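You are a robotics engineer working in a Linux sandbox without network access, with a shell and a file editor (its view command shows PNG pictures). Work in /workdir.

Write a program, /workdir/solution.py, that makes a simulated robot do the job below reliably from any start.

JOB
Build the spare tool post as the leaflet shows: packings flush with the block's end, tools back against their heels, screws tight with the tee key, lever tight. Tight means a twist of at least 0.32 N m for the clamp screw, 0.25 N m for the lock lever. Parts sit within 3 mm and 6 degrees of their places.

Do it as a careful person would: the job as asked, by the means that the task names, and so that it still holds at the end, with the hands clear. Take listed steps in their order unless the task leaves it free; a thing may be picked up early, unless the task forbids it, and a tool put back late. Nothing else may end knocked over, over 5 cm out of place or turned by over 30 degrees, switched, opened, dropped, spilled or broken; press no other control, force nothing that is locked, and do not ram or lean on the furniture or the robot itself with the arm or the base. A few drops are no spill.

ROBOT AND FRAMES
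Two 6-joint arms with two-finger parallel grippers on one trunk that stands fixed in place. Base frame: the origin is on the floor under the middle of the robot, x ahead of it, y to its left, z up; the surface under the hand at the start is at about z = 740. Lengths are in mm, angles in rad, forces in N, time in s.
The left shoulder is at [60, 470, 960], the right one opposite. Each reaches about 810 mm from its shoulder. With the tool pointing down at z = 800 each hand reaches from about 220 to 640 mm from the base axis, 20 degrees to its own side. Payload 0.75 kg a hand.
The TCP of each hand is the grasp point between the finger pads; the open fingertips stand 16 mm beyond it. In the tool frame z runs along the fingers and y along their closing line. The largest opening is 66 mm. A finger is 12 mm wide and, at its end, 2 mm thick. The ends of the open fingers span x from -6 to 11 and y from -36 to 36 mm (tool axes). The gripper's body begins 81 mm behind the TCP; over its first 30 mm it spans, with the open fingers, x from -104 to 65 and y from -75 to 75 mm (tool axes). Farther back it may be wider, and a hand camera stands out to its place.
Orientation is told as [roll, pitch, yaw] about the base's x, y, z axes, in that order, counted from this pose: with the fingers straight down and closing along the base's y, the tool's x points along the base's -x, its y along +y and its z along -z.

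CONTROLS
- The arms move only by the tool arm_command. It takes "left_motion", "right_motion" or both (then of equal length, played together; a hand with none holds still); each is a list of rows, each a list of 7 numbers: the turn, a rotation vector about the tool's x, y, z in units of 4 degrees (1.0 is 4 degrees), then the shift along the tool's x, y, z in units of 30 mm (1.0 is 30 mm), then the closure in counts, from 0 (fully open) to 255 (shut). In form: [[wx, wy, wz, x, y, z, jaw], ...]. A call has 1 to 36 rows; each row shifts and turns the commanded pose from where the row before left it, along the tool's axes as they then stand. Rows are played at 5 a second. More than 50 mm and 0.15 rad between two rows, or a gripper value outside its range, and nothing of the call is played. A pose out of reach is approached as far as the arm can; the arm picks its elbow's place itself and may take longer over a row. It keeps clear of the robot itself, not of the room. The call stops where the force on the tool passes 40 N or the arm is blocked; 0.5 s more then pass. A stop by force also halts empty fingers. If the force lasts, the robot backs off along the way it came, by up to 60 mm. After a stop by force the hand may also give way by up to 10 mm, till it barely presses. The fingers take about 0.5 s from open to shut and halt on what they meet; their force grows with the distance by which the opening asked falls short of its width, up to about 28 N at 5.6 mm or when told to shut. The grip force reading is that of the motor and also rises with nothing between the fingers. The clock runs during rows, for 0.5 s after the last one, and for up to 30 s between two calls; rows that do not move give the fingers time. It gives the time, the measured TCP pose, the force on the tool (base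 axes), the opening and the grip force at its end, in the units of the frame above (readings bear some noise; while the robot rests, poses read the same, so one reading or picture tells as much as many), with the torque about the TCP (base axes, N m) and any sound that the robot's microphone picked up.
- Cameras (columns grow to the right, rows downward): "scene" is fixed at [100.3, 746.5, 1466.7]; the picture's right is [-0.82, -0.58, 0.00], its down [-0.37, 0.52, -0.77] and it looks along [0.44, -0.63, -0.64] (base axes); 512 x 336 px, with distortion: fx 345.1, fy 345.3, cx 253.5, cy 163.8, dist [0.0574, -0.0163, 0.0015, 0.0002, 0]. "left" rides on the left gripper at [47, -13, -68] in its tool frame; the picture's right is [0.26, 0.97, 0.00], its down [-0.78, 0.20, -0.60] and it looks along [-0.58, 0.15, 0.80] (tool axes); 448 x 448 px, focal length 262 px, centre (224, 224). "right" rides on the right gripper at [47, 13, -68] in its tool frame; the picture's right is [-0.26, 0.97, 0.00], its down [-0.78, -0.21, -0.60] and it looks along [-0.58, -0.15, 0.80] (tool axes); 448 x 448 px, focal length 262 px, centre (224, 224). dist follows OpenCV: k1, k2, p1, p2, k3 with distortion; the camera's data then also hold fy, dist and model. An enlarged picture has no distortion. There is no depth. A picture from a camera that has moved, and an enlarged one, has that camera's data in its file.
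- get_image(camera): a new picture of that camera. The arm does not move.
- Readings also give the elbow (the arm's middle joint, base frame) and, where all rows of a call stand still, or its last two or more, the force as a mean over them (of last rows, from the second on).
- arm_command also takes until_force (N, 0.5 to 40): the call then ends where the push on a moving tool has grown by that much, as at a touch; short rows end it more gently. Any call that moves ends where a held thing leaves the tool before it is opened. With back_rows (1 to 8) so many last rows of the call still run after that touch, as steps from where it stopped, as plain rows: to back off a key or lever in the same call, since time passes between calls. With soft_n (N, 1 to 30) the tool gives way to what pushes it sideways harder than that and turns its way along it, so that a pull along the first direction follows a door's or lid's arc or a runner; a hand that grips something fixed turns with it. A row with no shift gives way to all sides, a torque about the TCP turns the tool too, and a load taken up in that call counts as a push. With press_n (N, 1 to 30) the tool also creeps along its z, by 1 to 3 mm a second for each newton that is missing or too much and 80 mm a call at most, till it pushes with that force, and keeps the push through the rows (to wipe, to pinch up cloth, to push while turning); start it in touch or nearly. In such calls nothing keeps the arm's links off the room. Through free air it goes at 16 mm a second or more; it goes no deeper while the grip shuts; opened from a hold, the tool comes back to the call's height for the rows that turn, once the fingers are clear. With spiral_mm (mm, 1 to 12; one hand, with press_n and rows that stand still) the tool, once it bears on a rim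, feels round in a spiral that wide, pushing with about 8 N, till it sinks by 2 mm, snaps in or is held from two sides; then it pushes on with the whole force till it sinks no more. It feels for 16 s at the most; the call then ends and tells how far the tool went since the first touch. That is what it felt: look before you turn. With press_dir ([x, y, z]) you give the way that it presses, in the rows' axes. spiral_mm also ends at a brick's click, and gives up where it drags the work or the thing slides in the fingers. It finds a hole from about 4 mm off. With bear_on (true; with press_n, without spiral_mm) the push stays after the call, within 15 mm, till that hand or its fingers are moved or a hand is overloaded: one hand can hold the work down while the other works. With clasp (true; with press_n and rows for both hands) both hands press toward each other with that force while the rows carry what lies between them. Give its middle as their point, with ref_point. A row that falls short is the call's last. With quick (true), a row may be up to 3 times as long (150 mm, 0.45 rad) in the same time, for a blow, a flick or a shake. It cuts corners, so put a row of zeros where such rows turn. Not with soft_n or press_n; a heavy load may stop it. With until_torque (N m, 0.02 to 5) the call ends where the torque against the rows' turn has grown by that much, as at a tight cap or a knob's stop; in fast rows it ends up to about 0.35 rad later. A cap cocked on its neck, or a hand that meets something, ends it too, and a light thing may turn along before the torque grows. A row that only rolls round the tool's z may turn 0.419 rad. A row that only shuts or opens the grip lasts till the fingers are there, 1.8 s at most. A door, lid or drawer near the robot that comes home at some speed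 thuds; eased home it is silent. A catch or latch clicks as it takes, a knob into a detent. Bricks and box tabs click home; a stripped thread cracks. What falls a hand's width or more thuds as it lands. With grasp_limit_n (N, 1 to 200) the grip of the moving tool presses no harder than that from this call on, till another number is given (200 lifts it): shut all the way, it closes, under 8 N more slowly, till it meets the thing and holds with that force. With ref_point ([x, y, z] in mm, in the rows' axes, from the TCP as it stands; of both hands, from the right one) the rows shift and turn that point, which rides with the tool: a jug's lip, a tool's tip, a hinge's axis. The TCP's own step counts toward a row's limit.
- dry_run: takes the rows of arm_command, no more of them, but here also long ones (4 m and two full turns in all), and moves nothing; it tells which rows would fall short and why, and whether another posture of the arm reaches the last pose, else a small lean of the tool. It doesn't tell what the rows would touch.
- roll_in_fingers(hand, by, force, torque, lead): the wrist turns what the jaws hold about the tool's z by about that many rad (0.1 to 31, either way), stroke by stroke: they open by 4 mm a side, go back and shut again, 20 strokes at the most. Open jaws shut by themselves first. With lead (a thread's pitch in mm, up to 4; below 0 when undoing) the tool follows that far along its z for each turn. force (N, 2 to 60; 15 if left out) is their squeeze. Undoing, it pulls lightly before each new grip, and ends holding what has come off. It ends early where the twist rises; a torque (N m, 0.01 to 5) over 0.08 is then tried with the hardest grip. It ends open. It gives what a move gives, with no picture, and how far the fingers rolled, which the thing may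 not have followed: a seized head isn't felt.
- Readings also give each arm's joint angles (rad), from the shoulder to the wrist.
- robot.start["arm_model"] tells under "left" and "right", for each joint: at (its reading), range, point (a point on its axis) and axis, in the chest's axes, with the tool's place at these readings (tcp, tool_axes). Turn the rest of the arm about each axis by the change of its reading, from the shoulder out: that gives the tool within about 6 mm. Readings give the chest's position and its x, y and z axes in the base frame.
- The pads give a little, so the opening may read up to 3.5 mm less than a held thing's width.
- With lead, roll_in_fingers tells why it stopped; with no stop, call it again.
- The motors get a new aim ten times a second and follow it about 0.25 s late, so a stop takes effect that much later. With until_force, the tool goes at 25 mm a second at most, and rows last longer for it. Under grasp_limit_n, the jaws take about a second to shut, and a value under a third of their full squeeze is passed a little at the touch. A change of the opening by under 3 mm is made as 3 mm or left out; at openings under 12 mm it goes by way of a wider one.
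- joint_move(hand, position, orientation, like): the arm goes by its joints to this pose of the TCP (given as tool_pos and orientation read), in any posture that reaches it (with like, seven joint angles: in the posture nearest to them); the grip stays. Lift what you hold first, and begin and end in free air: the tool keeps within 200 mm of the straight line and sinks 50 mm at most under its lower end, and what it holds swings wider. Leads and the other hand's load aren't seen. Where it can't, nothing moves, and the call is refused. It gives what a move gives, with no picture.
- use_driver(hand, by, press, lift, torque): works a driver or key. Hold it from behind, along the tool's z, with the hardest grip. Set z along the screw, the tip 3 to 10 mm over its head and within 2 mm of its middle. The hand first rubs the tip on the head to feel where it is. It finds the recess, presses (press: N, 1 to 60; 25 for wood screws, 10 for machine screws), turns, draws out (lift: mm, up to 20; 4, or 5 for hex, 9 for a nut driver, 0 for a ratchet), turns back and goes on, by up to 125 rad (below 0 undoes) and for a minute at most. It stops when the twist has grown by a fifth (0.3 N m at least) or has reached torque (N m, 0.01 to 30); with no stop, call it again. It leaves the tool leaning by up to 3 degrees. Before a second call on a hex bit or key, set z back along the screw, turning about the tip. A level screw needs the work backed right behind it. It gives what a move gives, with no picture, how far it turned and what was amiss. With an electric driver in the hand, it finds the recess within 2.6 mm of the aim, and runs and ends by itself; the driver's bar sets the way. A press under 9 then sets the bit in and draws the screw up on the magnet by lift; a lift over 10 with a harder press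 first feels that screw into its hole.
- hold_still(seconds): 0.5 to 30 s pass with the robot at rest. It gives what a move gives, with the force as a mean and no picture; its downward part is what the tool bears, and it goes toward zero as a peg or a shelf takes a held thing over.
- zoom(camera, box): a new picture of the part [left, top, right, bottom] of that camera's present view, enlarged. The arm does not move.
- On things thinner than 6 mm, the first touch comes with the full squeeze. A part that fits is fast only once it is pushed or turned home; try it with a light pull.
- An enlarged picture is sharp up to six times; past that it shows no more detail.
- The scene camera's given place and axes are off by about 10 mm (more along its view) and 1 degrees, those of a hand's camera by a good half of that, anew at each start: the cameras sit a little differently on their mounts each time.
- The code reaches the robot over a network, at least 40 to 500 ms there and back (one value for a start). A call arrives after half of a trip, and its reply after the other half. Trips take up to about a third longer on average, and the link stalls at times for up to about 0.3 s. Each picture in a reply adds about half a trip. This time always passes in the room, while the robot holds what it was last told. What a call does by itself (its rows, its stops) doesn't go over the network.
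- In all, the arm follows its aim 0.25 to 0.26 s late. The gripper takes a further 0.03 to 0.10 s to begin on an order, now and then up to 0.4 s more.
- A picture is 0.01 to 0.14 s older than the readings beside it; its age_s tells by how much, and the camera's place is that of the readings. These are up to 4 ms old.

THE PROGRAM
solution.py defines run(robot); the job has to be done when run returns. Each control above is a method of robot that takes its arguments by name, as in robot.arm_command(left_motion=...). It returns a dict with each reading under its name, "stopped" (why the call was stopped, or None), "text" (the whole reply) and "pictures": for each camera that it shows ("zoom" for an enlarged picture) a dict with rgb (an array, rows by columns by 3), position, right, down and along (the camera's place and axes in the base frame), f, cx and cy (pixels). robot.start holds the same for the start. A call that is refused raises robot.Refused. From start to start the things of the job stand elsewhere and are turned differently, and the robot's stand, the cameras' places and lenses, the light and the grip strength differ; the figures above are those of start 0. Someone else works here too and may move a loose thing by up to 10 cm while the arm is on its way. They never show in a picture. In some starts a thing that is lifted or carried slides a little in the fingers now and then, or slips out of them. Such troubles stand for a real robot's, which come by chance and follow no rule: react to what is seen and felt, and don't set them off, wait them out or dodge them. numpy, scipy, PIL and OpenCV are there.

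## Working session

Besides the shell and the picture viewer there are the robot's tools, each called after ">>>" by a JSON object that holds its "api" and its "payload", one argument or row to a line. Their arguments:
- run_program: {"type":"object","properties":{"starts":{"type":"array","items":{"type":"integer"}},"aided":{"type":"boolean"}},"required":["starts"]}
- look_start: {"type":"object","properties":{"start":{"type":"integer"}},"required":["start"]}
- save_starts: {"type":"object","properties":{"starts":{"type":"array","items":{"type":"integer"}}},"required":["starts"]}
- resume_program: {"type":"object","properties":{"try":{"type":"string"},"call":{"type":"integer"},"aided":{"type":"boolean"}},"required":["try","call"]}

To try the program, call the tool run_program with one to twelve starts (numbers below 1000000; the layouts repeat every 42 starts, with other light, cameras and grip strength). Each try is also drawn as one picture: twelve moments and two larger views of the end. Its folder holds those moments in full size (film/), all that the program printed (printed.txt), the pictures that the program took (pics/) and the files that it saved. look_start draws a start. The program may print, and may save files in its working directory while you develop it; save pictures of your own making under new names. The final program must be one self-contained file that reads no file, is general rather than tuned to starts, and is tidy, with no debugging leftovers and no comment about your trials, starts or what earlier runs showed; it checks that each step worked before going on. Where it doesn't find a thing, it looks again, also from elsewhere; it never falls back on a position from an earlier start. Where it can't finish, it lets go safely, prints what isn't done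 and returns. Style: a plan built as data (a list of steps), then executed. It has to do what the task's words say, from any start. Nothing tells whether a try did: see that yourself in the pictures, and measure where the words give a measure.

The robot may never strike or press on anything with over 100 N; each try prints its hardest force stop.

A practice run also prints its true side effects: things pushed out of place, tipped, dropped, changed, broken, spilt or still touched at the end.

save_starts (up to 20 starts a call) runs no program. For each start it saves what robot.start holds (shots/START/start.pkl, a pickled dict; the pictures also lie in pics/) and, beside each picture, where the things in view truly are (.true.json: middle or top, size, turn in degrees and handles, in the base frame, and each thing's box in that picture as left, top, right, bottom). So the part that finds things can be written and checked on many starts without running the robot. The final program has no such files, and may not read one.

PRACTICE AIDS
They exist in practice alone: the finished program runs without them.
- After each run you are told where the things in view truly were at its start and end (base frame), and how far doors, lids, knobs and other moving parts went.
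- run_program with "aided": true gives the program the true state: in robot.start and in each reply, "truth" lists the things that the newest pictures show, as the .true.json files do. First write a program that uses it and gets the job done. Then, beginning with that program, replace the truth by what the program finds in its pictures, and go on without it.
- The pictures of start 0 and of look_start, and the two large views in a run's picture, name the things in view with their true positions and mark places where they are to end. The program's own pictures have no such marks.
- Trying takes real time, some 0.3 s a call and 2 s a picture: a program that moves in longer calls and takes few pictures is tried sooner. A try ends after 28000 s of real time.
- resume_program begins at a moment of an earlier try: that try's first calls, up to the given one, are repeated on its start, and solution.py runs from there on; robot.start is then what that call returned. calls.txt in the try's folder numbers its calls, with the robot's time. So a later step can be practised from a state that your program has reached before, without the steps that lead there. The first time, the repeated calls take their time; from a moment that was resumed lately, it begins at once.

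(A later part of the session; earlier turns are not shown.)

```bash
cd /workdir && cat src/6_cell.py src/7_grasp.py
```

```text
# ---------------------------------------------------------------- the work cell

SURVEY_SPOTS = [(-160, 420), (0, 430), (150, 380), (130, 170), (-10, 220), (-160, 220), (-150, 30)]


@dataclass(eq=False)
class Thing:
    kind: str
    pose: np.ndarray
    mounted: bool = False
    in_hand: np.ndarray = field(default_factory=lambda: np.eye(4))

    @property
    def shape(self):
        return SHAPES[self.kind]

    @property
    def middle(self):
        return apply(self.pose, self.shape.middle)


class Cell:
    """The two arms, and what is known of the things round them."""

    def __init__(self, robot):
        self.fallen = set()
        self.arms = left, right = [Arm(robot, side, self.fallen) for side in SIDES]
        left.twin, right.twin = right, left
        self.slide, self.table, self.margins, self.key_yaw = None, None, None, None
        self.things, self.sightings = [], []
        self.fitted, self.sockets = {}, {}

    @property
    def block(self):
        return self.all('block')[0]

    def move(self, thing, T):
        """Notes a thing's new pose.  What is fitted into the block goes with the block."""
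        if thing.kind == 'block':
            for part in self.fitted.values():
                if part.kind != 'lever':
                    part.pose = T @ inv(thing.pose) @ part.pose
        thing.pose = T

    def unfit(self, thing):
        thing.mounted, self.fitted = False, {place: t for place, t in self.fitted.items() if t is not thing}

    def on_stud(self, thing):
        return length((thing.pose - self.slide.pose)[:2, 3]) < 10

    def standing(self, *but):
        """All the things that are in no hand."""
        return [t for t in self.things if t not in but and all(t is not arm.held for arm in self.arms)]

    def obstacles(self, *but):
        return np.concatenate([apply(t.pose, t.shape.skin[0]) for t in self.standing(*but)] + [np.zeros((1, 3))])

    def view(self, arm, points=None, margin=1.25):
        view, other = arm.view(points, margin), arm.twin
        view.hands = view.blockers + [(gripper_shape(round(other.opening)), other.pose)]
        return self.aimed(view, None)

    def aimed(self, view, thing):
        """The view, with whatever is mounted or held as blockers of the sight on this thing."""
        view.blockers = view.hands + [(t.shape, t.pose) for t in self.standing(thing) if t.mounted]
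        view.blockers += [(a.held.shape, a.pose @ a.held.in_hand) for a in self.arms if a.held not in (None, thing)]
        return view

    # ---- moving about

    def home(self, arm):
        return pose(tool_axes(0.15 * SIDES[arm.side]), shoulder(arm.side) + [300, 50 * SIDES[arm.side], 60])

    def apart(self, arm, q):
        """The gap between the hands and forearms, with this arm at the joint angles q."""
        mine, theirs = arm.balls(q), arm.twin.balls(arm.twin.q)
        return (length(mine[:, None, :3] - theirs[:, :3]) - mine[:, 3:] - theirs[:, 3]).min()

    def free_way(self, arm, goal):
        """Joint readings from here to the goal, over whatever stands in between; None if there are none."""
        points, opening, other = self.obstacles(), max(arm.opening, OPEN * (1 - arm.jaw / 255)), arm.twin
        if other.held:
            points = np.concatenate([points, apply(other.pose, gripper_shape(round(other.opening)).skin[0]),
                                     apply(other.pose @ other.held.in_hand, other.held.shape.skin[0])])

        def gap_at(q):
            T = arm.true_pose(q)
            return min(arm.clearance(T, opening, points), trunk_gap(T))

        first, last = (gap_at(q) - 2 for q in (arm.q, goal))
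        for wanted, rise in itertools.product((22, 12, 6), (0, 40, 80, 130, 190, 260)):
            floor = min(forward(arm.side, q)[2, 3] for q in (arm.q, goal))
            tops = [q - np.eye(6)[1] * max(0, floor + rise - forward(arm.side, q)[2, 3]) / abs(leverage(arm.side, q)[1])
                    for q in (arm.q, goal)]
            way = joint_line(arm.side, arm.q, *tops, goal)
            if all(gap_at(q) > min(wanted, first + 2 * k, last + 2 * (len(way) - 1 - k)) for k, q in enumerate(way)):
                return way

    def open_jaw(self, arm, opening):
        """Sets an empty hand's opening for its next move, after drawing back to where there is room for it."""
        points = self.obstacles()
        back = next((b for b in range(0, 80, 20) if room(gripper_shape(round(opening)), arm.pose @ at(z=-b), points) > 8), 80)
        if back:
            arm.glide(arm.pose @ at(z=-back), step=10)
        arm.set_jaw(opening)

    def travel(self, arm, T, opening=OPEN):
        """Goes to a pose through free air; the other arm makes room if it has to."""
        if not arm.held:
            self.open_jaw(arm, opening)
        if arm.jolted:
            arm.resync()
        for retreats_left in reversed(range(3)):
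            for back in (0, 30, 60):
                if way := self.free_way(arm, arm.joints(T @ at(z=-back))):
                    way += [arm.joints(T @ at(z=-b)) for b in range(back - 15, -1, -15)]
                    self.make_room(arm, way)
                    return arm.arrive(way)
            retreat = at(z=30) @ arm.pose if arm.held else arm.pose @ at(z=-35)
            before, after = (arm.clearance(U, arm.opening, self.obstacles()) for U in (arm.pose, retreat))
            if not retreats_left or arm.leeway(retreat) < -0.03 or after < min(before, 8):
                raise Trouble(f'the {arm.side} arm has no free way')
            arm.glide(retreat, step=10)

    def make_room(self, arm, way):
        other = arm.twin
        away = other.held or length(gap(other.pose, self.home(other))[3:]) < 30
        if not away and min(self.apart(arm, q) for q in way) < 20:
            self.travel(other, self.home(other))

    # ---- calibration

    def find_fingers(self, arm):
        """Measures where the camera sits from the fingers in its pictures."""
        arm.wake(pose(tool_axes(0.2 * SIDES[arm.side], 0.9), shoulder(arm.side) + [370, 110 * SIDES[arm.side], 140]))
        for aside in ([0], (-10, 0, 10), (-14, -5, 5, 14)):
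            view = arm.view()
            view.camera, view.blockers, outline = arm.lens, [], finger_outline(arm.opening)
            shifts = [at(*arm.lens[:3, :3] @ shift) for shift in itertools.product(aside, aside, range(-21, 22, 3))]
            starts = [view.slid(outline, view.slid(outline, T, 60), 20) for T in shifts]
            fit = max((refine(outline, T, belief(0.5, 5), [view], pivot=arm.lens[:3, 3]) for T in starts),
                      key=lambda f: f.score)
            if fit.score > 0.68:
                arm.lens = inv(fit.pose) @ arm.lens
                return
            arm.glide(arm.pose @ ry(-0.25))
        raise Trouble(f'the {arm.side} camera does not show its fingers')

    def find_slide(self, arm):
        """Looks for the green plate of the slide and returns the picture's best fit."""
        for x, y in ((480, 0), (480, 130), (480, -130), (600, 0), (380, 0)):
            T = arm.looking(np.array([x, y, TABLE]), 370, arm.azimuth((x, y)) / 2, 0.15)
            if arm.leeway(T) < 0:
                continue
            self.travel(arm, T)
            view, shape, fits = arm.view(), SHAPES['slide'], []
            for dx, dy in itertools.product((-70, 70), (-80, 20, 120)):
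                start = view.slid(shape, at(x + dx, y + dy, TABLE + SLIDE_HEIGHT), 60, level=True)
                start = view.slid(shape, start, 16, level=True)
                fits.append(refine(shape, start, belief(4, 20), [view]))
            fit = max(fits, key=lambda f: f.score * min(f.points, 100))
            if fit.score > 0.55 and fit.points > 60:
                return view, fit
        raise Trouble('the slide is not found')

    def note_slide(self, view, fit):
        """Adds a sighting of the slide, and solves for its place and the errors of both arms."""
        spread = np.linalg.inv(fit.information + belief(20, 100)) + np.linalg.inv(belief(0.05, 0.25))
        weight = np.linalg.cholesky(np.linalg.inv(spread)).T
        self.sightings.append((view.arm, view.q, view.arm.lens @ inv(view.camera) @ fit.pose, weight))
        spreads = np.array([1.5 * DEG] * 6 + [0.3 * DEG] * 2 + [0.25 * DEG] * 3 + [1.0] * 3)

        def residuals(x):
            errors = dict(zip(self.arms, x[4:].reshape(2, -1) * spreads))
            slide = at(x[0], x[1], TABLE + SLIDE_HEIGHT + x[2]) @ rz(x[3] * DEG)
            seen = [w @ gap(arm.true_pose(q, errors[arm]) @ T, slide) for arm, q, T, w in self.sightings]
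            return np.concatenate(seen + [[x[2] / 0.3, x[3] / 10], x[4:]])

        x = np.concatenate([fit.pose[:2, 3], [0, 0]] + [arm.errors / spreads for arm in self.arms])
        x = least_squares(residuals, x, loss='soft_l1', f_scale=2.0, max_nfev=12).x
        for arm, errors in zip(self.arms, x[4:].reshape(2, -1) * spreads):
            arm.errors = errors
        if self.slide is None:
            self.slide = Thing('slide', np.eye(4), mounted=True)
            self.things.append(self.slide)
        self.slide.pose = at(x[0], x[1], TABLE + SLIDE_HEIGHT + x[2]) @ rz(x[3] * DEG)

    def calibrate(self, arm):
        self.note_slide(*self.find_slide(arm))
        shape, centre = self.slide.shape, apply(self.slide.pose, (0, -20, 15))
        for swing, tilt, roll, distance in ((0, 10, 0, 270), (-35, 15, 0, 260), (0, 0, -50, 270), (0, 0, 50, 270),
                                            (40, 15, 0, 260), (25, 35, 0, 230), (0, 45, 0, 300), (-25, 35, 0, 230),
                                            (0, 20, 0, 210)):
            poses = [arm.looking(centre, distance, arm.azimuth(centre) + swing * DEG, (tilt + more) * DEG, roll * DEG)
                     for more in (0, 10, 20)]
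            poses = [T for T in poses if arm.leeway(T) > 0.05 and T[2, 3] > TABLE + 150]
            if poses:
                self.travel(arm, poses[0])
                view = self.aimed(self.view(arm, apply(self.slide.pose, shape.corners), 1.1), self.slide)
                start = view.slid(shape, self.slide.pose, 40)
                fit = refine(shape, start, belief(2, 8), [view])
                if fit.score > 0.5:
                    self.note_slide(view, fit)
        if sum(sighting[0] is arm for sighting in self.sightings) < 4:
            raise Trouble(f'the {arm.side} arm could not be calibrated')
        self.travel(arm, self.home(arm))

    # ---- finding things

    def look_from_above(self, arm, spot, distance, swing=0.0, least_tilt=0):
        """Brings the camera over a spot, as steeply as the arm and the things round it allow."""
        for farther, tilt in itertools.product((0, 50, 100), range(least_tilt, 70, 10)):
            T = arm.looking(spot, distance + farther, arm.azimuth(spot) + swing, tilt * DEG, pixel=(0, -0.42))
            if arm.leeway(T) > 0.05 and arm.clearance(T, OPEN, self.obstacles()) > 20:
                self.travel(arm, T)
                return True
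        return False

    def survey(self, shift=(0, 0), swing=0.0):
        """Pictures the whole table and finds all the loose things anew."""
        stud, views = self.slide.pose[:3, 3], []
        for arm in self.arms:
            for x, y in np.add(SURVEY_SPOTS, shift):
                if self.look_from_above(arm, stud + [x, -y * SIDES[arm.side], -SLIDE_HEIGHT], 310, swing):
                    views.append(self.view(arm))
            self.travel(arm, self.home(arm))
        chart = Chart(views, stud[:2] + [-260, -620], stud[:2] + [450, 620], self.fallen)
        margins = CELL * cv2.distanceTransform(np.pad(chart.table, 1), cv2.DIST_L2, 3)[1:-1, 1:-1]
        self.table, self.margins = chart.places[margins > 30][::40], margins[margins > 30][::40]
        self.things = [t for t in self.things if t.mounted or t not in self.standing()]
        for kind in LIES:
            for _ in range(COUNTS.get(kind, 1) + 3):
                if len(self.all(kind)) == COUNTS.get(kind, 1) or (found := chart.pick_out(kind))[0] < 0.95:
                    break
                thing = Thing(kind, found[1])
                real = found[0] > 1.5 or kind == 'leaflet' or self.inspect(thing)
                chart.strike(kind, thing.pose if real else found[1], real)
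                if real:
                    self.things.append(thing)

    def nearest_arm(self, point):
        """The arm that is nearest to a point, of those with an empty hand."""
        return min(self.arms, key=lambda arm: length(point - shoulder(arm.side)) + 1000 * bool(arm.held))

    def all(self, kind):
        return [t for t in self.things if t.kind == kind]

    def inspect(self, thing):
        """Looks closely from two sides; tells whether the thing is there or close by, and corrects its pose."""
        T, reach = thing.pose, thing.shape.radius + 14
        for swings in ((-0.6, 0.6, 0), (0.9, 0.2, -0.3), (-0.9, -0.2, 0.3)):
            centre, views = apply(T, thing.shape.middle), []
            nearest, least_tilt = self.nearest_arm(centre), 15 * (thing.kind == 'packing')
            for arm in nearest, nearest.twin:
                for swing in swings:
                    if len(views) < 2 and self.look_from_above(arm, centre, 150 + 1.3 * reach, swing, least_tilt):
                        views.append(self.view(arm, centre + reach * circle(8), 1.0))
                if views:
                    break
            else:
                return False
            chart = Chart(views, centre[:2] - reach - 10, centre[:2] + reach + 10, self.fallen)
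            for other in self.all(thing.kind):
                if other is not thing:
                    chart.strike(other.kind, other.pose)
            looks, T = chart.confirm(thing.kind, T)
            say('   look', thing.kind, round(looks, 2), P(T))
            if looks < 0.75 or looks > 1.12 and length(apply(T, thing.shape.middle) - centre) < 14:
                break
        thing.pose = T if looks > 1 else thing.pose
        return looks > 1


def room(shape, T, points, floor=True):
    """The gap that a shape at T leaves to the table and to the points."""
    corners = apply(T, shape.corners)
    near = ((points > corners.min(0) - 25) & (points < corners.max(0) + 25)).all(1)
    return shape.distance(apply(inv(T), points[near])).min(initial=min(25, corners[:, 2].min() - TABLE) if floor else 25)


def joint_line(side, *corners):
    """Joint angles on straight lines between the corners, in steps that make a row."""
    way = []
    for a, b in zip(corners, corners[1:]):
        speed = jacobian(side, (a + b) / 2) @ (b - a)
        n = int(np.ceil(max(length(speed[3:]) / 28, length(speed[:3]) / 0.11, abs(b - a).max() / 0.13)))
        way += [a + (b - a) * k / n for k in range(1, n + 1)]
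    return way or [corners[-1]]



# ---------------------------------------------------------------- grasps, and how to get a thing from here to there

def flipped(poses, height):
    return poses + [T @ at(z=height) @ rx(np.pi) for T in poses]


SYMMETRIES = {'sleeve': flipped(turns(24), 48), 'ring': flipped(turns(1), 8), 'collar': flipped(turns(24), 28),
              'washer': flipped(turns(24), 5), 'screw': turns(36), 'key': turns(2), 'block': turns(2)}

# Where a kind of thing may be pinched: the pose of the pinch (closing along its y), its width, and its cost.
PINCHES = {
    'sleeve': [(at(z=34), 18, 0)],
    'ring': [(T @ at(z=z), 54, z - 5) for T in turns(24)[:12] for z in (5, 7)],
    'block': [(at(z=36), 56, 0.3), (rz(QUARTER) @ at(z=32), 52, 0)],
    'packing': [(at(-35, 0, z), 12, 0) for z in (7, 10)] + [(at(x, 0, z), 12, z - 3) for x in (0, 33) for z in (3, 4, 5, 5.5, 6)]
               + [(at(-35.5, 0, 12.5) @ rz(QUARTER), 7, 2)],
    'tool': [(at(x, 0, z), 12, abs(x) / 60) for x, z in ((-40, 9), (-40, 10.5), (0, 7), (32, 7))]
            + [(at(z=6) @ rx(k * QUARTER) @ at(x, 0, 1.5), 12, 1) for k in (1, 2, 3) for x in (-30, 20)],
    'screw': [(at(z=26), 13, 0)],
    'collar': [(at(z=19), 24, 0)],
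    'washer': [(at(z=z), 28, z - 2.5) for z in (2.5, 3.5, 4.5)],
    'lever': [(T @ at(z=z), 30, 0) for T in turns(24)[:12] for z in (8, 19)]
             + [(HANDLE @ at(40) @ rx(k * np.pi / 12), 8.8, 40 + abs(np.sin(k * np.pi / 12)) * 8) for k in range(12)],
    'key': [(at(z=98), 14, 0)] + [(T @ at(z=z), 6, 0) for T in turns(6)[:3] for z in (20, 50)]
           + [(T @ at(20, y, 97.7) @ rx(QUARTER), 16.5, 2) for T in turns(2) for y in (-3, 3)],
}
DEPTHS = {'key': 7, 'lever': 6}
RESTS = {'lever': (0, 1, 2), 'packing': (0, 1, 2), 'washer': [1]}
STOPOVERS = {'block': (1, 2), 'tool': [1], 'packing': [7]}
SPARE, WIDE, LOOK = 10.0, 42.0, 45.0
LIFT, MOMENT = (at(z=22), at(z=45)), 3500


@functools.lru_cache(None)
def grasps(kind):
    """Tool poses in the thing's frame, with their widths and costs."""
    skin, found = SHAPES[kind].skin[0], []
    for (pinch, width, cost), flip, k in itertools.product(PINCHES[kind], turns(2), range(48)):
        G = pinch @ flip @ ry(k * np.pi / 24) @ at(z=DEPTHS.get(kind, 2)) @ at(*-TIP)
        gaps = (gripper_shape(width + 2).distance(apply(inv(G @ at(z=-back)), skin[::2])).min() for back in (0, 20))
        if G[2, 2] < (0.2 if kind in ('sleeve', 'ring', 'collar', 'washer', 'key') else 0.85) and all(gap > 0 for gap in gaps):
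            found.append((G, width, cost))
    return [np.array(column) for column in zip(*found)]


def strain(arm, way):
    """How awkward a run of tool poses is for an arm, which is least exact when stretched; infinite if it cannot."""
    way = np.array(way)
    costs, downward = np.full(way.shape[1:-2], np.inf), (way[..., 2, 2] < -0.3).all(0)
    if downward.any():
        T = way[:, downward].reshape(-1, 4, 4)
        leeway, q = arm.leeway(T).reshape(len(way), -1), inverse(arm.side, T).reshape(len(way), -1, 6)
        cost = np.where(leeway > 0.03, (0.3 / (abs(leeway) + 0.1)) ** 2 + (1.3 / q[..., 2]) ** 4, np.inf)
        costs[downward] = np.where(np.ptp(q, axis=0).max(1) < 2.8, cost.max(0), np.inf)
    return costs


def skewed(tools, skew):
    """Tool poses turned about the vertical through their tips.  A light thing that is pinched so turns to fit."""
    turned = rz(skew) @ tools @ at(*TIP)
    turned[..., 3] = (tools @ at(*TIP))[..., 3]
    return turned @ at(*-TIP)


def opening_for(width, skew=0.0):
    return np.minimum(OPEN, width / np.cos(skew) + SPARE + 16 * abs(np.tan(skew)))


class Stance:
    """All the ways to hold a thing at one pose and through the motions in way: costs by arm, symmetry and grasp."""

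    def __init__(self, cell, thing, T, way=LIFT, symmetries=None, skew=0.0, riders=()):
        self.cell, self.thing, self.way, self.skew, self.riders = cell, thing, way, skew, riders
        G, self.widths, costs = grasps(thing.kind)
        self.places = T @ np.array(symmetries or SYMMETRIES.get(thing.kind, turns(1)))
        self.tools, self.openings = skewed(self.places[:, None] @ G, skew), opening_for(self.widths, skew)
        lowest = (self.tools[..., 2, :3] @ gripper_shape(0).corners.T).min(2) + self.tools[..., 2, 3]
        lowest -= abs(self.tools[..., 2, 1]) * self.openings / 2
        above = lowest - min(TABLE, apply(T, thing.shape.corners)[:, 2].min()) > 0.7
        self.costs = np.full((2, *above.shape), np.inf)
        for cost, arm in zip(self.costs, cell.arms):
            tools = self.tools[above]
            moved = [tools, tools @ at(z=-LOOK)] + [motion @ tools for motion in way]
            cost[above] = strain(arm, moved) + (costs + 0 * above)[above] / 2
            cost += 25 * (way is LIFT and WEIGHTS.get(thing.kind, 0) * length((T[:3, 3] - shoulder(arm.side))[:2]) > MOMENT)
        self.checked = set()

    def check(self, a, g):
        """Charges the best way with this arm and grasp for its closeness to other things, if that is not done yet."""
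        s = self.costs[a, :, g].argmin()
        if (a, s, g) in self.checked:
            return True
        self.checked.add((a, s, g))
        T, points = self.tools[s, g], self.cell.obstacles(self.thing, *self.riders)
        loose = self.openings[g]
        poses = [(loose, T @ at(z=-back)) for back in (0, 15, 30)] + [(max(loose, WIDE), T @ at(z=-LOOK))]
        poses += [(self.widths[g], motion @ T) for motion in self.way]
        free = min(room(gripper_shape(round(opening)), U, points, floor=False) for opening, U in poses)
        self.costs[a, s, g] += 6 / (free + 0.5) if free > 0.8 else np.inf
        return False

    def verified(self):
        """The checked cost of each arm and grasp."""
        for a, g in np.argwhere(self.costs.min(1) < np.inf):
            while self.costs[a, :, g].min() < np.inf and not self.check(a, g):
                pass
        return self.costs.min(1)

    def choice(self, a, g):
        return self.places[self.costs[a, :, g].argmin()]

    def is_possible(self, extra=0.0):
        """Checks the cheapest ways, with these extra costs, until one stands."""
        while (total := self.costs.min(1) + extra).min() < np.inf:
            if self.check(*np.unravel_index(total.argmin(), total.shape)):
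                return True
        return False

    def best(self, extra=0.0):
        """The cheapest arm and grasp."""
        if not self.is_possible(extra):
            raise Unreachable(f'no hand can get at the {self.thing.kind}')
        return np.unravel_index((self.costs.min(1) + extra).argmin(), self.costs[:, 0].shape)


def free_spots(cell, thing):
    """Places on the table with room for a thing: one that suits each arm, and three that both reach."""
    corners = apply(LIES[thing.kind][0], thing.shape.corners)
    free = KDTree(cell.obstacles(thing)[:, :2]).query(cell.table[:, :2])[0] - length(corners[:, :2]).max()
    reach, spots = np.array([length(cell.table - shoulder(side)) for side in SIDES]), []
    cramped = 5 * np.maximum(60 - free, 0) + 5 * np.maximum(90 - cell.margins, 0) + 2000 * (free < 12)
    for cost in (*abs(reach - 420), *[reach.max(0)] * 3):
        taken = np.any([length(cell.table - spot) < 100 for spot in spots], 0)
        spots.append(cell.table[(cost + cramped + 500 * taken).argmin()])
    return spots


def resting_poses(cell, thing, lies=None):
    """Poses at which a thing may be set down."""
    lies = lies or [LIES[thing.kind][k] for k in RESTS.get(thing.kind, [0])]
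    return [at(*spot) @ T @ lie for spot in free_spots(cell, thing) for lie in lies
            for T in turns(1 if is_round(thing.kind) and lean(lie) < 0.1 else 12)]


def cheapest_chain(start, goals, stops, limit):
    """The first leg of the cheapest way to a goal, by up to three stops: arm, grasp and the stance to reach."""
    stances = goals + stops
    best = np.array([stance.costs.min(1) for stance in stances])
    while True:
        to_go = [np.where(np.arange(len(stances)) < len(goals), 0, np.inf)]
        for _ in range(3):
            holding = (best + to_go[-1][:, None, None]).min(0)
            to_go.append(np.where(to_go[0] == 0, 0, (best + holding).min((1, 2)) + 8))
        here, chain = start, []
        for remaining in to_go[::-1]:
            sums = here.costs.min(1) + best + remaining[:, None, None]
            if sums.min() > limit:
                return None
            k, a, g = np.unravel_index(sums.argmin(), sums.shape)
            chain.append((here, stances[k], a, g))
            here = stances[k]
            if k < len(goals):
                break
        if all([stance.check(a, g) for *ends, a, g in chain for stance in ends]):
            _, end, a, g = chain[0]
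            return a, g, end
        for _, stance, *_ in chain:
            best[stances.index(stance)] = stance.costs.min(1)


def plan_transfer(cell, thing, goals):
    """How to begin taking a thing to one of the goals: its stance, the arm, the grasp and the stance to reach."""
    start = Stance(cell, thing, thing.pose)
    if leg := cheapest_chain(start, goals, [], 12):
        return start, *leg
    stops = [Stance(cell, thing, T) for T in resting_poses(cell, thing)]
    if thing.kind in cell.fallen and thing.kind in STOPOVERS:
        lies = [resting(thing.kind, pose(thing.pose)), *[LIES[thing.kind][k] for k in STOPOVERS[thing.kind]]]
        for T in resting_poses(cell, thing, lies):
            stops.append(Stance(cell, thing, T))
            stops[-1].costs += 6
    for skew in (0, 14, -14, 28, -28, 42, -42, 56, -56, 70, -70):
        start = Stance(cell, thing, thing.pose, skew=skew * DEG) if skew else start
        if leg := cheapest_chain(start, goals, stops, 45 + 30 * (thing.kind in cell.fallen)):
            return start, *leg
    raise Trouble(f'there is no way to take the {thing.kind} to its place')
```

```bash
cd /workdir && cat src/8_handle.py
```

```text
# ---------------------------------------------------------------- taking, gauging and putting

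def close_on(cell, arm, thing, T, g, skew=0.0):
    """Shuts the fingers on a thing that is at T, with its grasp g."""
    G, width = (column[g] for column in grasps(thing.kind)[:2])
    opening = opening_for(width, skew)
    cell.travel(arm, skewed(T @ G, skew) @ at(z=-LOOK), max(WIDE, opening))
    view = cell.aimed(cell.view(arm, apply(T, thing.shape.corners), 1.4), thing)
    fits = [refine(thing.shape, start, belief((0.7, 0.7, 3), (2, 2, 1)), [view], pivot=apply(start, thing.shape.middle))
            for start in (T, view.slid(thing.shape, T, 4 * view.scale(T[:3, 3]), level=True))]
    fit = max(fits, key=lambda f: f.score + view.overlap(thing.shape, f.pose))
    if fit.score < 0.3:
        raise Trouble(f'the {thing.kind} is not where it was')
    thing.pose, tool = fit.pose, skewed(fit.pose @ G, skew)
    arm.grip(opening)
    for back in (7, 0):
        arm.glide(tool @ at(z=-back), step=8)
        arm.settle(tool @ at(z=-back), sideways=1.2, height=1.0)
    arm.grip(0, grasp_limit_n=200)
    if skew:
        arm.grip(0)
    arm.held, arm.grasp, arm.width, thing.in_hand = thing, g, width, inv(G)
    arm.check_hold()


def take(cell, stance, a, g):
    """Lifts a thing out of its stance, and off the stud if it is on it."""
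    arm, thing = cell.arms[a], stance.thing
    close_on(cell, arm, thing, stance.choice(a, g), g, stance.skew)
    threaded = cell.slide.pose[2, 3] + STUD_TOP - apply(thing.pose, thing.shape.corners)[:, 2].min()
    arm.way_out = at(z=max(45, cell.on_stud(thing) * (threaded + 10))) @ arm.pose
    arm.glide(arm.way_out, step=8, free=False)
    arm.check_hold()
    return arm


def let_go(arm, back=LOOK):
    if arm.held is not arm.twin.held:
        arm.held.pose = arm.pose @ arm.held.in_hand
    arm.held = None
    T = arm.pose
    arm.queue(arm.aim(arm.q, 0))
    arm.grip(opening_for(arm.width))
    arm.glide(T @ at(z=-back), step=8, free=False)


def find_in_hand(arm, views):
    """Measures how the held thing sits between the fingers, where it may have turned or slid."""
    thing, best = arm.held, None
    arm.check_hold()
    for turn, slide in ((at(), 0), (at(), 5), (ry(0.2), 0), (ry(-0.2), 0), (at(), 10), (ry(0.4), 0), (ry(-0.4), 0),
                        (rz(0.2), 0), (rz(-0.2), 0)):
        start = at(z=-slide) @ arm.pose @ about(TIP, turn) @ thing.in_hand
        prior = belief((2, 6, 2), (3, 1.5, 3), arm.pose)
        fit = refine(thing.shape, start, prior, views, (10, 7, 5, 3, 2, 1.3, 1), apply(arm.pose, TIP))
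        best = fit if best is None or fit.score > best.score + 0.03 else best
        if best.score > 0.6:
            break
    if best.score < 0.25:
        raise Trouble(f'the {thing.kind} is not seen in the fingers')
    thing.pose, thing.in_hand = best.pose, inv(arm.pose) @ best.pose


def set_down(cell, arm, T):
    thing = arm.held
    cell.travel(arm, at(z=30) @ T @ inv(thing.in_hand))
    find_in_hand(arm, [cell.aimed(cell.view(arm, apply(arm.pose @ thing.in_hand, thing.shape.corners), 1.5), thing)])
    for height in (6, -1):
        arm.glide(at(z=height) @ T @ inv(thing.in_hand), step=6, free=height > 0)
    let_go(arm)
    thing.pose = T


def move_aside(cell, thing):
    """Sets a loose thing down on a free part of the table."""
    start, a, g, end = plan_transfer(cell, thing, [Stance(cell, thing, T) for T in resting_poses(cell, thing)])
    set_down(cell, take(cell, start, a, g), end.choice(a, g))


def covering(cell, thing):
    """A loose part that lies on this thing, or None."""
    for other in cell.standing(thing):
        if other.kind in PINCHES and not other.mounted and other.middle[2] > thing.middle[2] + 2:
            if room(thing.shape, thing.pose, apply(other.pose, other.shape.skin[0]), floor=False) < 2.5:
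                return other


def is_there(cell, thing):
    """Looks closely at a loose thing, on the table or on the post, and corrects its pose."""
    if thing.middle[2] < cell.slide.pose[2, 3] or length((thing.middle - cell.slide.pose[:3, 3])[:2]) > 80:
        return cell.inspect(thing)
    fallen = [pose(thing.pose, apply(cell.slide.pose, z * Z)) for z in range(0, 97, 6) if cell.on_stud(thing)]
    with contextlib.suppress(Missing):
        examine(cell, thing, cell.slide, fallen)
        return True
    return False


def locate(cell, kind):
    """A loose thing of this kind, freshly looked at."""
    for shift, swing in (((0, 0), 0.0), ((40, -50), 0.5), ((-20, 50), -0.5), (None, None)):
        loose = [t for t in cell.all(kind) if not t.mounted]
        thing = min(loose, key=lambda t: length(t.middle - cell.slide.middle) / 100 - t.middle[2], default=None)
        if thing and is_there(cell, thing):
            return thing
        if shift:
            cell.survey(shift, swing)
            cell.fallen.add(kind)
    raise Trouble(f'no {kind} is found')


def fetch(cell, thing, goals):
    """Gets a thing into a hand so that it can go to one of its goals; returns the arm and the pose to go to."""
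    if (other := covering(cell, thing)) and cell.inspect(other):
        move_aside(cell, other)
        thing = locate(cell, thing.kind)
    for _ in range(5):
        start, a, g, end = plan_transfer(cell, thing, stances := goals(thing))
        arm = take(cell, start, a, g)
        if end in stances:
            return arm, end.choice(a, g)
        set_down(cell, arm, end.choice(a, g))
        if not cell.inspect(thing):
            break
    raise Trouble(f'the {thing.kind} could not be taken the right way round')


def meeting_places(cell, thing):
    """Poses in free air at which the hands may pass a thing, with their costs."""
    tilts, points = (0, 45, -45, 90, -90) if thing.kind in cell.fallen else [0], cell.obstacles(thing)
    places = [at(x, y, z) @ turn @ rx(tilt * DEG) for x in (410, 480) for y in range(-210, 211, 70) for z in (840, 920)
              for turn in turns(24) for tilt in tilts]
    places = np.array([T for T in places if room(thing.shape, T, points) > 20])
    return places, 2 * (length(places[:, :2, 3] - cell.slide.middle[:2]) < 130) + (places[:, 2, 3] - TABLE) / 200


def hands_fit(kind, *pair):
    """Tells whether, with these two grasps, each hand can come and go while the other one holds the thing."""
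    G, widths, _ = grasps(kind)
    skins = [apply(G[g], gripper_shape(round(widths[g] + SPARE)).skin[0]) for g in pair]
    return all(room(gripper_shape(WIDE if back == LOOK else round(widths[g] + 2 * SPARE)), G[g] @ at(z=-back), skin, False) > 7
               for back in (0, 20, LOOK) for g, skin in zip(pair, skins[::-1]))


class Relay:
    """The ways to pass a thing from hand to hand: costs by the grasps of the left and of the right hand."""

    def __init__(self, cell, thing):
        self.kind, self.points, G = thing.kind, cell.obstacles(thing), grasps(thing.kind)[0]
        self.places, costs = meeting_places(cell, thing)
        self.ease = np.float32([[strain(arm, [self.places @ H, self.places @ H @ at(z=-70)]) + costs / 2 for H in G]
                                for arm in cell.arms])
        self.costs = np.array([(row[fine] + self.ease[1][:, fine]).min(1, initial=np.inf) + 4
                               for row, fine in zip(self.ease[0], self.ease[0] < np.inf)])
        for point, least in ((TIP, 25), (-100 * Z, 125)):
            spots = (G @ at(*point))[:, :3, 3]
            self.costs[length(spots[:, None] - spots) < least] = np.inf

    def place(self, left, right):
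        """The best free place to meet with these grasps.  If there is none, they are ruled out."""
        totals, holds = self.ease[0, left] + self.ease[1, right], grasps(self.kind)[0][[left, right]]
        for T in self.places[totals.argsort()[:hands_fit(self.kind, left, right) * min(12, (totals < np.inf).sum())]]:
            if all(room(gripper_shape(WIDE), T @ H, self.points) > 20 for H in holds):
                return T
        self.costs[left, right] = np.inf

    def chain(self, firsts, lasts):
        """The cheapest first arm and grasp; then, for each hand-over, its place and the taker's grasp."""
        while True:
            links, to_go = np.array([self.costs, self.costs.T]), [lasts]
            for _ in range(3):
                to_go.append(np.minimum(lasts, (links + to_go[-1][::-1, None]).min(2)))
            if (totals := firsts + to_go.pop()).min() == np.inf:
                raise Unreachable(f'the hands cannot pass the {self.kind}')
            (a, g), passes = (first := np.unravel_index(totals.argmin(), totals.shape)), []
            while to_go and (sums := links[a, g] + to_go.pop()[1 - a]).min() < lasts[a, g]:
                taken = sums.argmin()
                passes.append((self.place(*(g, taken)[::1 - 2 * a]), taken))
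                a, g = 1 - a, taken
            if all(T is not None for T, _ in passes):
                return first, passes


def plan_relay(cell, thing, firsts, lasts):
    """How to get from a first to a last hold on a thing, by costs for each arm and grasp; as in Relay.chain."""
    if (totals := firsts + lasts).min() < firsts.min() + lasts.min() + 9:
        return np.unravel_index(totals.argmin(), totals.shape), []
    return Relay(cell, thing).chain(firsts, lasts)


def hand_over(cell, giver, T, g):
    """Passes the held thing, at the pose T, to the other hand."""
    taker, thing = giver.twin, giver.held
    cell.travel(giver, T @ inv(thing.in_hand))
    close_on(cell, taker, thing, giver.pose @ thing.in_hand, g)
    let_go(giver, 70)
    taker.check_hold()
    return taker


def watch(cell, arm, points):
    """Brings the other hand's camera to where it sees these points, across this hand's line of sight."""
    other, centre, options = arm.twin, points.mean(0), []
    sight = unit((centre - (arm.pose @ arm.lens)[:3, 3])[:2])
    blockers = [(gripper_shape(round(arm.opening)), arm.pose)] + [(t.shape, t.pose) for t in cell.things if t.mounted]
    near = max(230, length(centre - shoulder(other.side)) - 540)
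    poses = [other.looking(centre, distance, other.azimuth(centre) + swing * DEG, tilt * DEG, pixel=(0, -0.36))
             for distance, swing, tilt in itertools.product((near, near + 60), range(-75, 76, 15), (25, 40, 55))]
    for k, T in enumerate([other.pose] + poses):
        camera = T @ other.lens
        eye, (x, y, z) = camera[:3, 3], apply(inv(camera), centre)
        if other.leeway(T) > 0.03 and abs(x) < 0.3 * z and -0.55 * z < y < -0.2 * z and z < near + 70:
            hidden = np.any([shape.hides(apply(inv(U), eye), apply(inv(U), points)) for shape, U in blockers], 0).mean()
            ray = unit(centre - eye)
            cost = 3 * hidden + 1.5 * (unit(ray[:2]) @ sight) ** 2 + 2 * (ray[2] + 0.5) ** 2 + z / 500 - 0.3 * (k == 0)
            options.append((cost, k, T))
    for _, k, T in sorted(options):
        if k == 0 and other.jaw == 0:
            return
        if cell.apart(other, other.joints(T)) > 35 and room(gripper_shape(66), T, cell.obstacles()) > 20:
            cell.open_jaw(other, OPEN)
            way = cell.free_way(other, other.joints(T))
            if way and min(cell.apart(other, q) for q in way) > 15:
                return other.arrive(way)
    raise Unreachable('the other hand finds no place to watch from')


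def anchor(cell, views, base):
    """Corrects each view's camera so that the base is seen where it is known to be."""
    for view in views:
        cell.aimed(view, base)
        start = base.pose if base.mounted else view.slid(base.shape, base.pose, 14 * view.scale(view.target))
        fit = refine(base.shape, start, belief(0.3, 1.5), [view], (8, 5, 3, 2, 1.3, 1), view.target)
        if fit.score > 0.3 and fit.points > 15:
            view.camera = base.pose @ inv(fit.pose) @ view.camera


def remeasure(cell, views, thing, guesses=()):
    """Fits a mounted thing anew, from its last pose and from the guesses; tells whether it was seen clearly."""
    views = [cell.aimed(view, thing) for view in views]
    fits = [refine(thing.shape, T, belief((0.7, 0.7, 3), (2, 2, 1.5)), views, (10, 7, 5, 3, 2, 1.3, 1),
                   apply(T, thing.shape.middle)) for T in (thing.pose, *guesses)]
    fits = [fit for fit in fits if fit.score > 0.4 and shows_colours(views, thing.shape, fit.pose)]
    if fits:
        cell.move(thing, max(fits, key=lambda f: f.score).pose)
    return bool(fits)


def gauge(cell, arm, thing, base, guesses=()):
    """Measures a thing against its base with both cameras, and returns their views."""
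    held = thing is arm.held
    skin = thing.shape.skin[0]
    points = apply(arm.pose @ thing.in_hand if held else thing.pose, skin[length(skin) < 70])
    watch(cell, arm, points[::len(points) // 24])
    ground = cell.slide if base.mounted else base
    around = apply(ground.pose, 36 * circle(8) if base.mounted else base.shape.corners)
    points = np.concatenate([points, around, *[apply(T, thing.shape.corners) for T in guesses]])
    views = [cell.view(a, points, 1.1) for a in cell.arms]
    for view in views:
        view.target = points.mean(0)
    anchor(cell, views, ground)
    if base is not ground and remeasure(cell, views, base):
        anchor(cell, views, base)
    if held:
        find_in_hand(arm, [cell.aimed(view, thing) for view in views])
    elif not remeasure(cell, views, thing, guesses):
        raise Missing(f'the {thing.kind} is not seen in its place')
    return views


def examine(cell, thing, base, guesses=()):
    """Brings both cameras to a thing on the post and measures it.  If it is gone, it no longer counts as fitted."""
    arm = cell.nearest_arm(thing.middle + 5 * (thing.middle - cell.slide.pose[:3, 3]) * Y)
    for swing in (0, 0.5, -0.5):
        if cell.look_from_above(arm, thing.middle, 200, swing, 30):
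            with contextlib.suppress(Missing):
                return gauge(cell, arm, thing, base, guesses)
    cell.unfit(thing)
    raise Missing(f'the {thing.kind} is not on the post')


def bring(arm, T, tip=(0, 0, 0), **tolerances):
    """Moves the held thing to a pose through free air, taking most care of its point tip."""
    goal = T @ inv(arm.held.in_hand)
    if arm.leeway(goal) < -0.08:
        raise Trouble(f'the {arm.held.kind} sits too askew in the fingers')
    if length(gap(goal, arm.pose) * [50, 50, 50, 1, 1, 1]) > 5:
        arm.glide(goal, step=8)
    arm.settle(goal, apply(arm.held.in_hand, tip), **tolerances)


def shift(cell, thing, motion, riders=()):
    """Takes hold of a thing on the post and moves it a little, with whatever rides on it."""
    stance = Stance(cell, thing, thing.pose, [motion], turns(1), riders=riders)
    a, g = stance.best(np.where(stance.widths < 10 * len(riders), np.inf, 0))
    arm = cell.arms[a]
    close_on(cell, arm, thing, thing.pose, g)
    arm.glide(motion @ arm.pose, step=2, free=False)
    let_go(arm)
    return arm


def feel_in(arm, T):
    """Presses the held thing toward a pose, in growing circles; tells whether it has sunk there."""
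    for offsets in ([0 * X], *[radius * circle(12) for radius in (1.3, 2.6, 4, 5.5)]):
        arm.glide(*[at(*offset) @ T @ inv(arm.held.in_hand) for offset in offsets], step=3, free=False)
        say('   entry', gap(T, arm.pose @ arm.held.in_hand)[3:], FT(arm)[0])
        if (arm.pose @ arm.held.in_hand)[2, 3] < T[2, 3] + 7:
            return True
    return False


def line_up(cell, arm, base, aim, slack):
    """Brings the held thing to the pose aim(), by what the cameras show."""
    for _ in range(4):
        gauge(cell, arm, arm.held, base)
        off = gap(aim(), arm.held.pose)
        bring(arm, aim(), height=0.8)
        say('   lined', arm.held.kind, off[:3] / DEG, off[3:], 'left', gap(aim(), arm.pose @ arm.held.in_hand)[3:])
        if (abs(off) < np.multiply(slack, [DEG] * 3 + [1] * 3)).all():
            return


def thread_on(cell, thing, base, seat, hovers):
    """Lowers a part over the stud onto its seat, lining it up at each of the hovering heights."""
    arm, seat = fetch(cell, thing, lambda t: [Stance(cell, t, seat, [at(z=h) for h in (hovers[-1] / 2, *hovers)])])
    thing, seat[:2, 3] = arm.held, base.pose[:2, 3]
    cell.travel(arm, at(z=hovers[0] + 6) @ seat @ inv(thing.in_hand))
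    for hover, below in zip(hovers, [*hovers[1:], 0]):
        for _ in range(3):
            line_up(cell, arm, cell.slide, lambda: at(z=hover) @ seat, (3, 3, 3, 3, 3, 20))
            if feel_in(arm, at(z=hover - 15) @ seat):
                break
        else:
            raise Trouble(f'the {thing.kind} does not go on')
        arm.glide(at(z=below + 2 * (below > 0)) @ seat @ inv(thing.in_hand), step=6, free=False)
    gauge(cell, arm, thing, cell.slide)
    say('   seated', G(thing.pose, seat), FT(arm)[0])
    if thing.pose[2, 3] > seat[2, 3] + 4:
        wiggle = [at(z=-4) @ seat @ rz(turn * DEG) @ inv(thing.in_hand) for turn in (0, 5, -5, 10, -10, 0)]
        arm.glide(*wiggle, step=3, turn=0.04, free=False)
    let_go(arm)
    gauge(cell, arm, thing, cell.slide, [seat])
    say('   released', G(thing.pose, seat), tr(thing.kind, thing.middle))
    return thing


def easiest(cell, thing, ways, opening, margin=2.0):
    """Of several ways, each a list of tool poses, the one that an arm takes most easily; and that arm."""
    points = cell.obstacles(thing)
    costs = [(float(strain(arm, way)), a, k) for a, arm in enumerate(cell.arms) for k, way in enumerate(ways)]
    for cost, a, k in sorted(costs):
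        if cost < np.inf and all(room(gripper_shape(opening), T, points) > margin for T in ways[k]):
            return cell.arms[a], k
    raise Unreachable(f'no hand can get at the {thing.kind}')


def place_in_slot(cell, kind, slot):
    """Where a packing belongs, or a tool against the heel of its packing: x is toward the tool's tip, y outward."""
    place = cell.block.pose @ PACKING_PLACES[slot]
    if kind == 'packing':
        return place
    return place @ at(apply(inv(place), cell.fitted['packing', slot].pose[:3, 3])[0]) @ ON_PACKING


def slide_in(cell, kind, slot, entry, end, lift):
    """Brings a packing or a tool into its slot from the side.  It enters, and ends, so far ahead of its place."""
    def seat(x, y, z):
        return place_in_slot(cell, kind, slot) @ at(x, y, z)

    outward = [at(y=y * (1, -1)[slot]) for y in (13, 26)]
    arm, _ = fetch(cell, locate(cell, kind), lambda t: [Stance(cell, t, seat(entry, 0, lift), outward)])
    thing = arm.held
    cell.travel(arm, seat(entry, 28, lift + 3) @ inv(thing.in_hand))
    for _ in range(3):
        line_up(cell, arm, cell.block, lambda: seat(entry, 17, lift), (3, 1.2, 2, 3, 20, 2))
        arm.glide(seat(entry, 1, lift) @ inv(thing.in_hand), step=3, free=False)
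        views = gauge(cell, arm, thing, cell.block)
        if kind == 'tool' and not remeasure(cell, views, cell.fitted['packing', slot]):
            break
        say('   inside', G(thing.pose, seat(entry, 1, lift)))
        if length(gap(seat(entry, 1, lift), thing.pose)[3:]) < 4:
            bring(arm, seat(end, 0.2, lift / 2), tries=3, free=False)
            arm.glide(seat(end, 0.2, -0.7) @ inv(thing.in_hand), step=2, free=False)
            thing.mounted, cell.fitted[kind, slot] = True, thing
            return let_go(arm)
        arm.glide(at(y=(1, -1)[slot] * 12) @ arm.pose, step=3, free=False)
    raise Trouble(f'the {kind} does not go into its slot')


def push_flush(cell, packing, short):
    """Pushes a packing on with one fingertip until the other one meets the block's end."""
    ways = [[cell.block.pose @ at(-26 - back, -15, 12.4) @ tool_axes(0, tilt * DEG) @ at(2.1, 0, -16)
             for back in (short + 12, short + 4, 3)] for tilt in range(35, 70, 5)]
    arm, k = easiest(cell, packing, ways, 14)
    cell.travel(arm, ways[k][0], 14)
    before = cell.block.pose
    gauge(cell, arm, packing, cell.block)
    _, near, end = cell.block.pose @ inv(before) @ ways[k]
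    arm.glide(near, step=5)
    arm.settle(near, height=0.6)
    arm.glide(at(4) @ end, step=2.5, free=False)
    arm.glide(at(-20, 0, 15) @ end, free=False)
    return arm


def misplacement(cell, kind, slot):
    """How far a part lies ahead of its place in a slot, how far outward and how it is turned; and the worst of these."""
    turn, ahead, outward = gap(inv(place_in_slot(cell, kind, slot)) @ cell.fitted[kind, slot].pose, np.eye(4))[2:5]
    ahead = max(ahead, 0) if kind == 'tool' else ahead
    say('   off', kind, slot, np.array([ahead, outward, turn / DEG]), parts())
    return ahead, outward, turn, max(abs(ahead), 0.75 * abs(outward), abs(turn) / (2.3 * DEG))


def set_right(cell, slot, slack):
    """Measures the packing and the tool in a slot, and moves them until they are in their places."""
    things = [cell.fitted[kind, slot] for kind in ('tool', 'packing') if (kind, slot) in cell.fitted]
    views = examine(cell, things[0], cell.block)
    for _ in range(5):
        if len(things) > 1 and not remeasure(cell, views, things[1]):
            examine(cell, things[1], cell.block)
        thing = next((t for t in things if misplacement(cell, t.kind, slot)[3] > slack), None)
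        if thing is None:
            return
        (ahead, outward, turn, worst), place = misplacement(cell, thing.kind, slot), place_in_slot(cell, thing.kind, slot)
        try:
            if slot == 1 and ahead > slack and len(things) == 1:
                arm = push_flush(cell, thing, ahead)
            else:
                arm = shift(cell, thing, place @ inv(place @ at(ahead, outward) @ rz(turn)), things[:things.index(thing)])
        except Unreachable:
            if worst < 2.9:
                return
            raise
        place = place_in_slot(cell, things[0].kind, slot)
        views = gauge(cell, arm, things[0], cell.block, [place @ at(x * np.sign(ahead)) for x in np.arange(0, abs(ahead), 3)])
        slack += 0.3
    raise Trouble('the parts in the slot do not come to their places')
```

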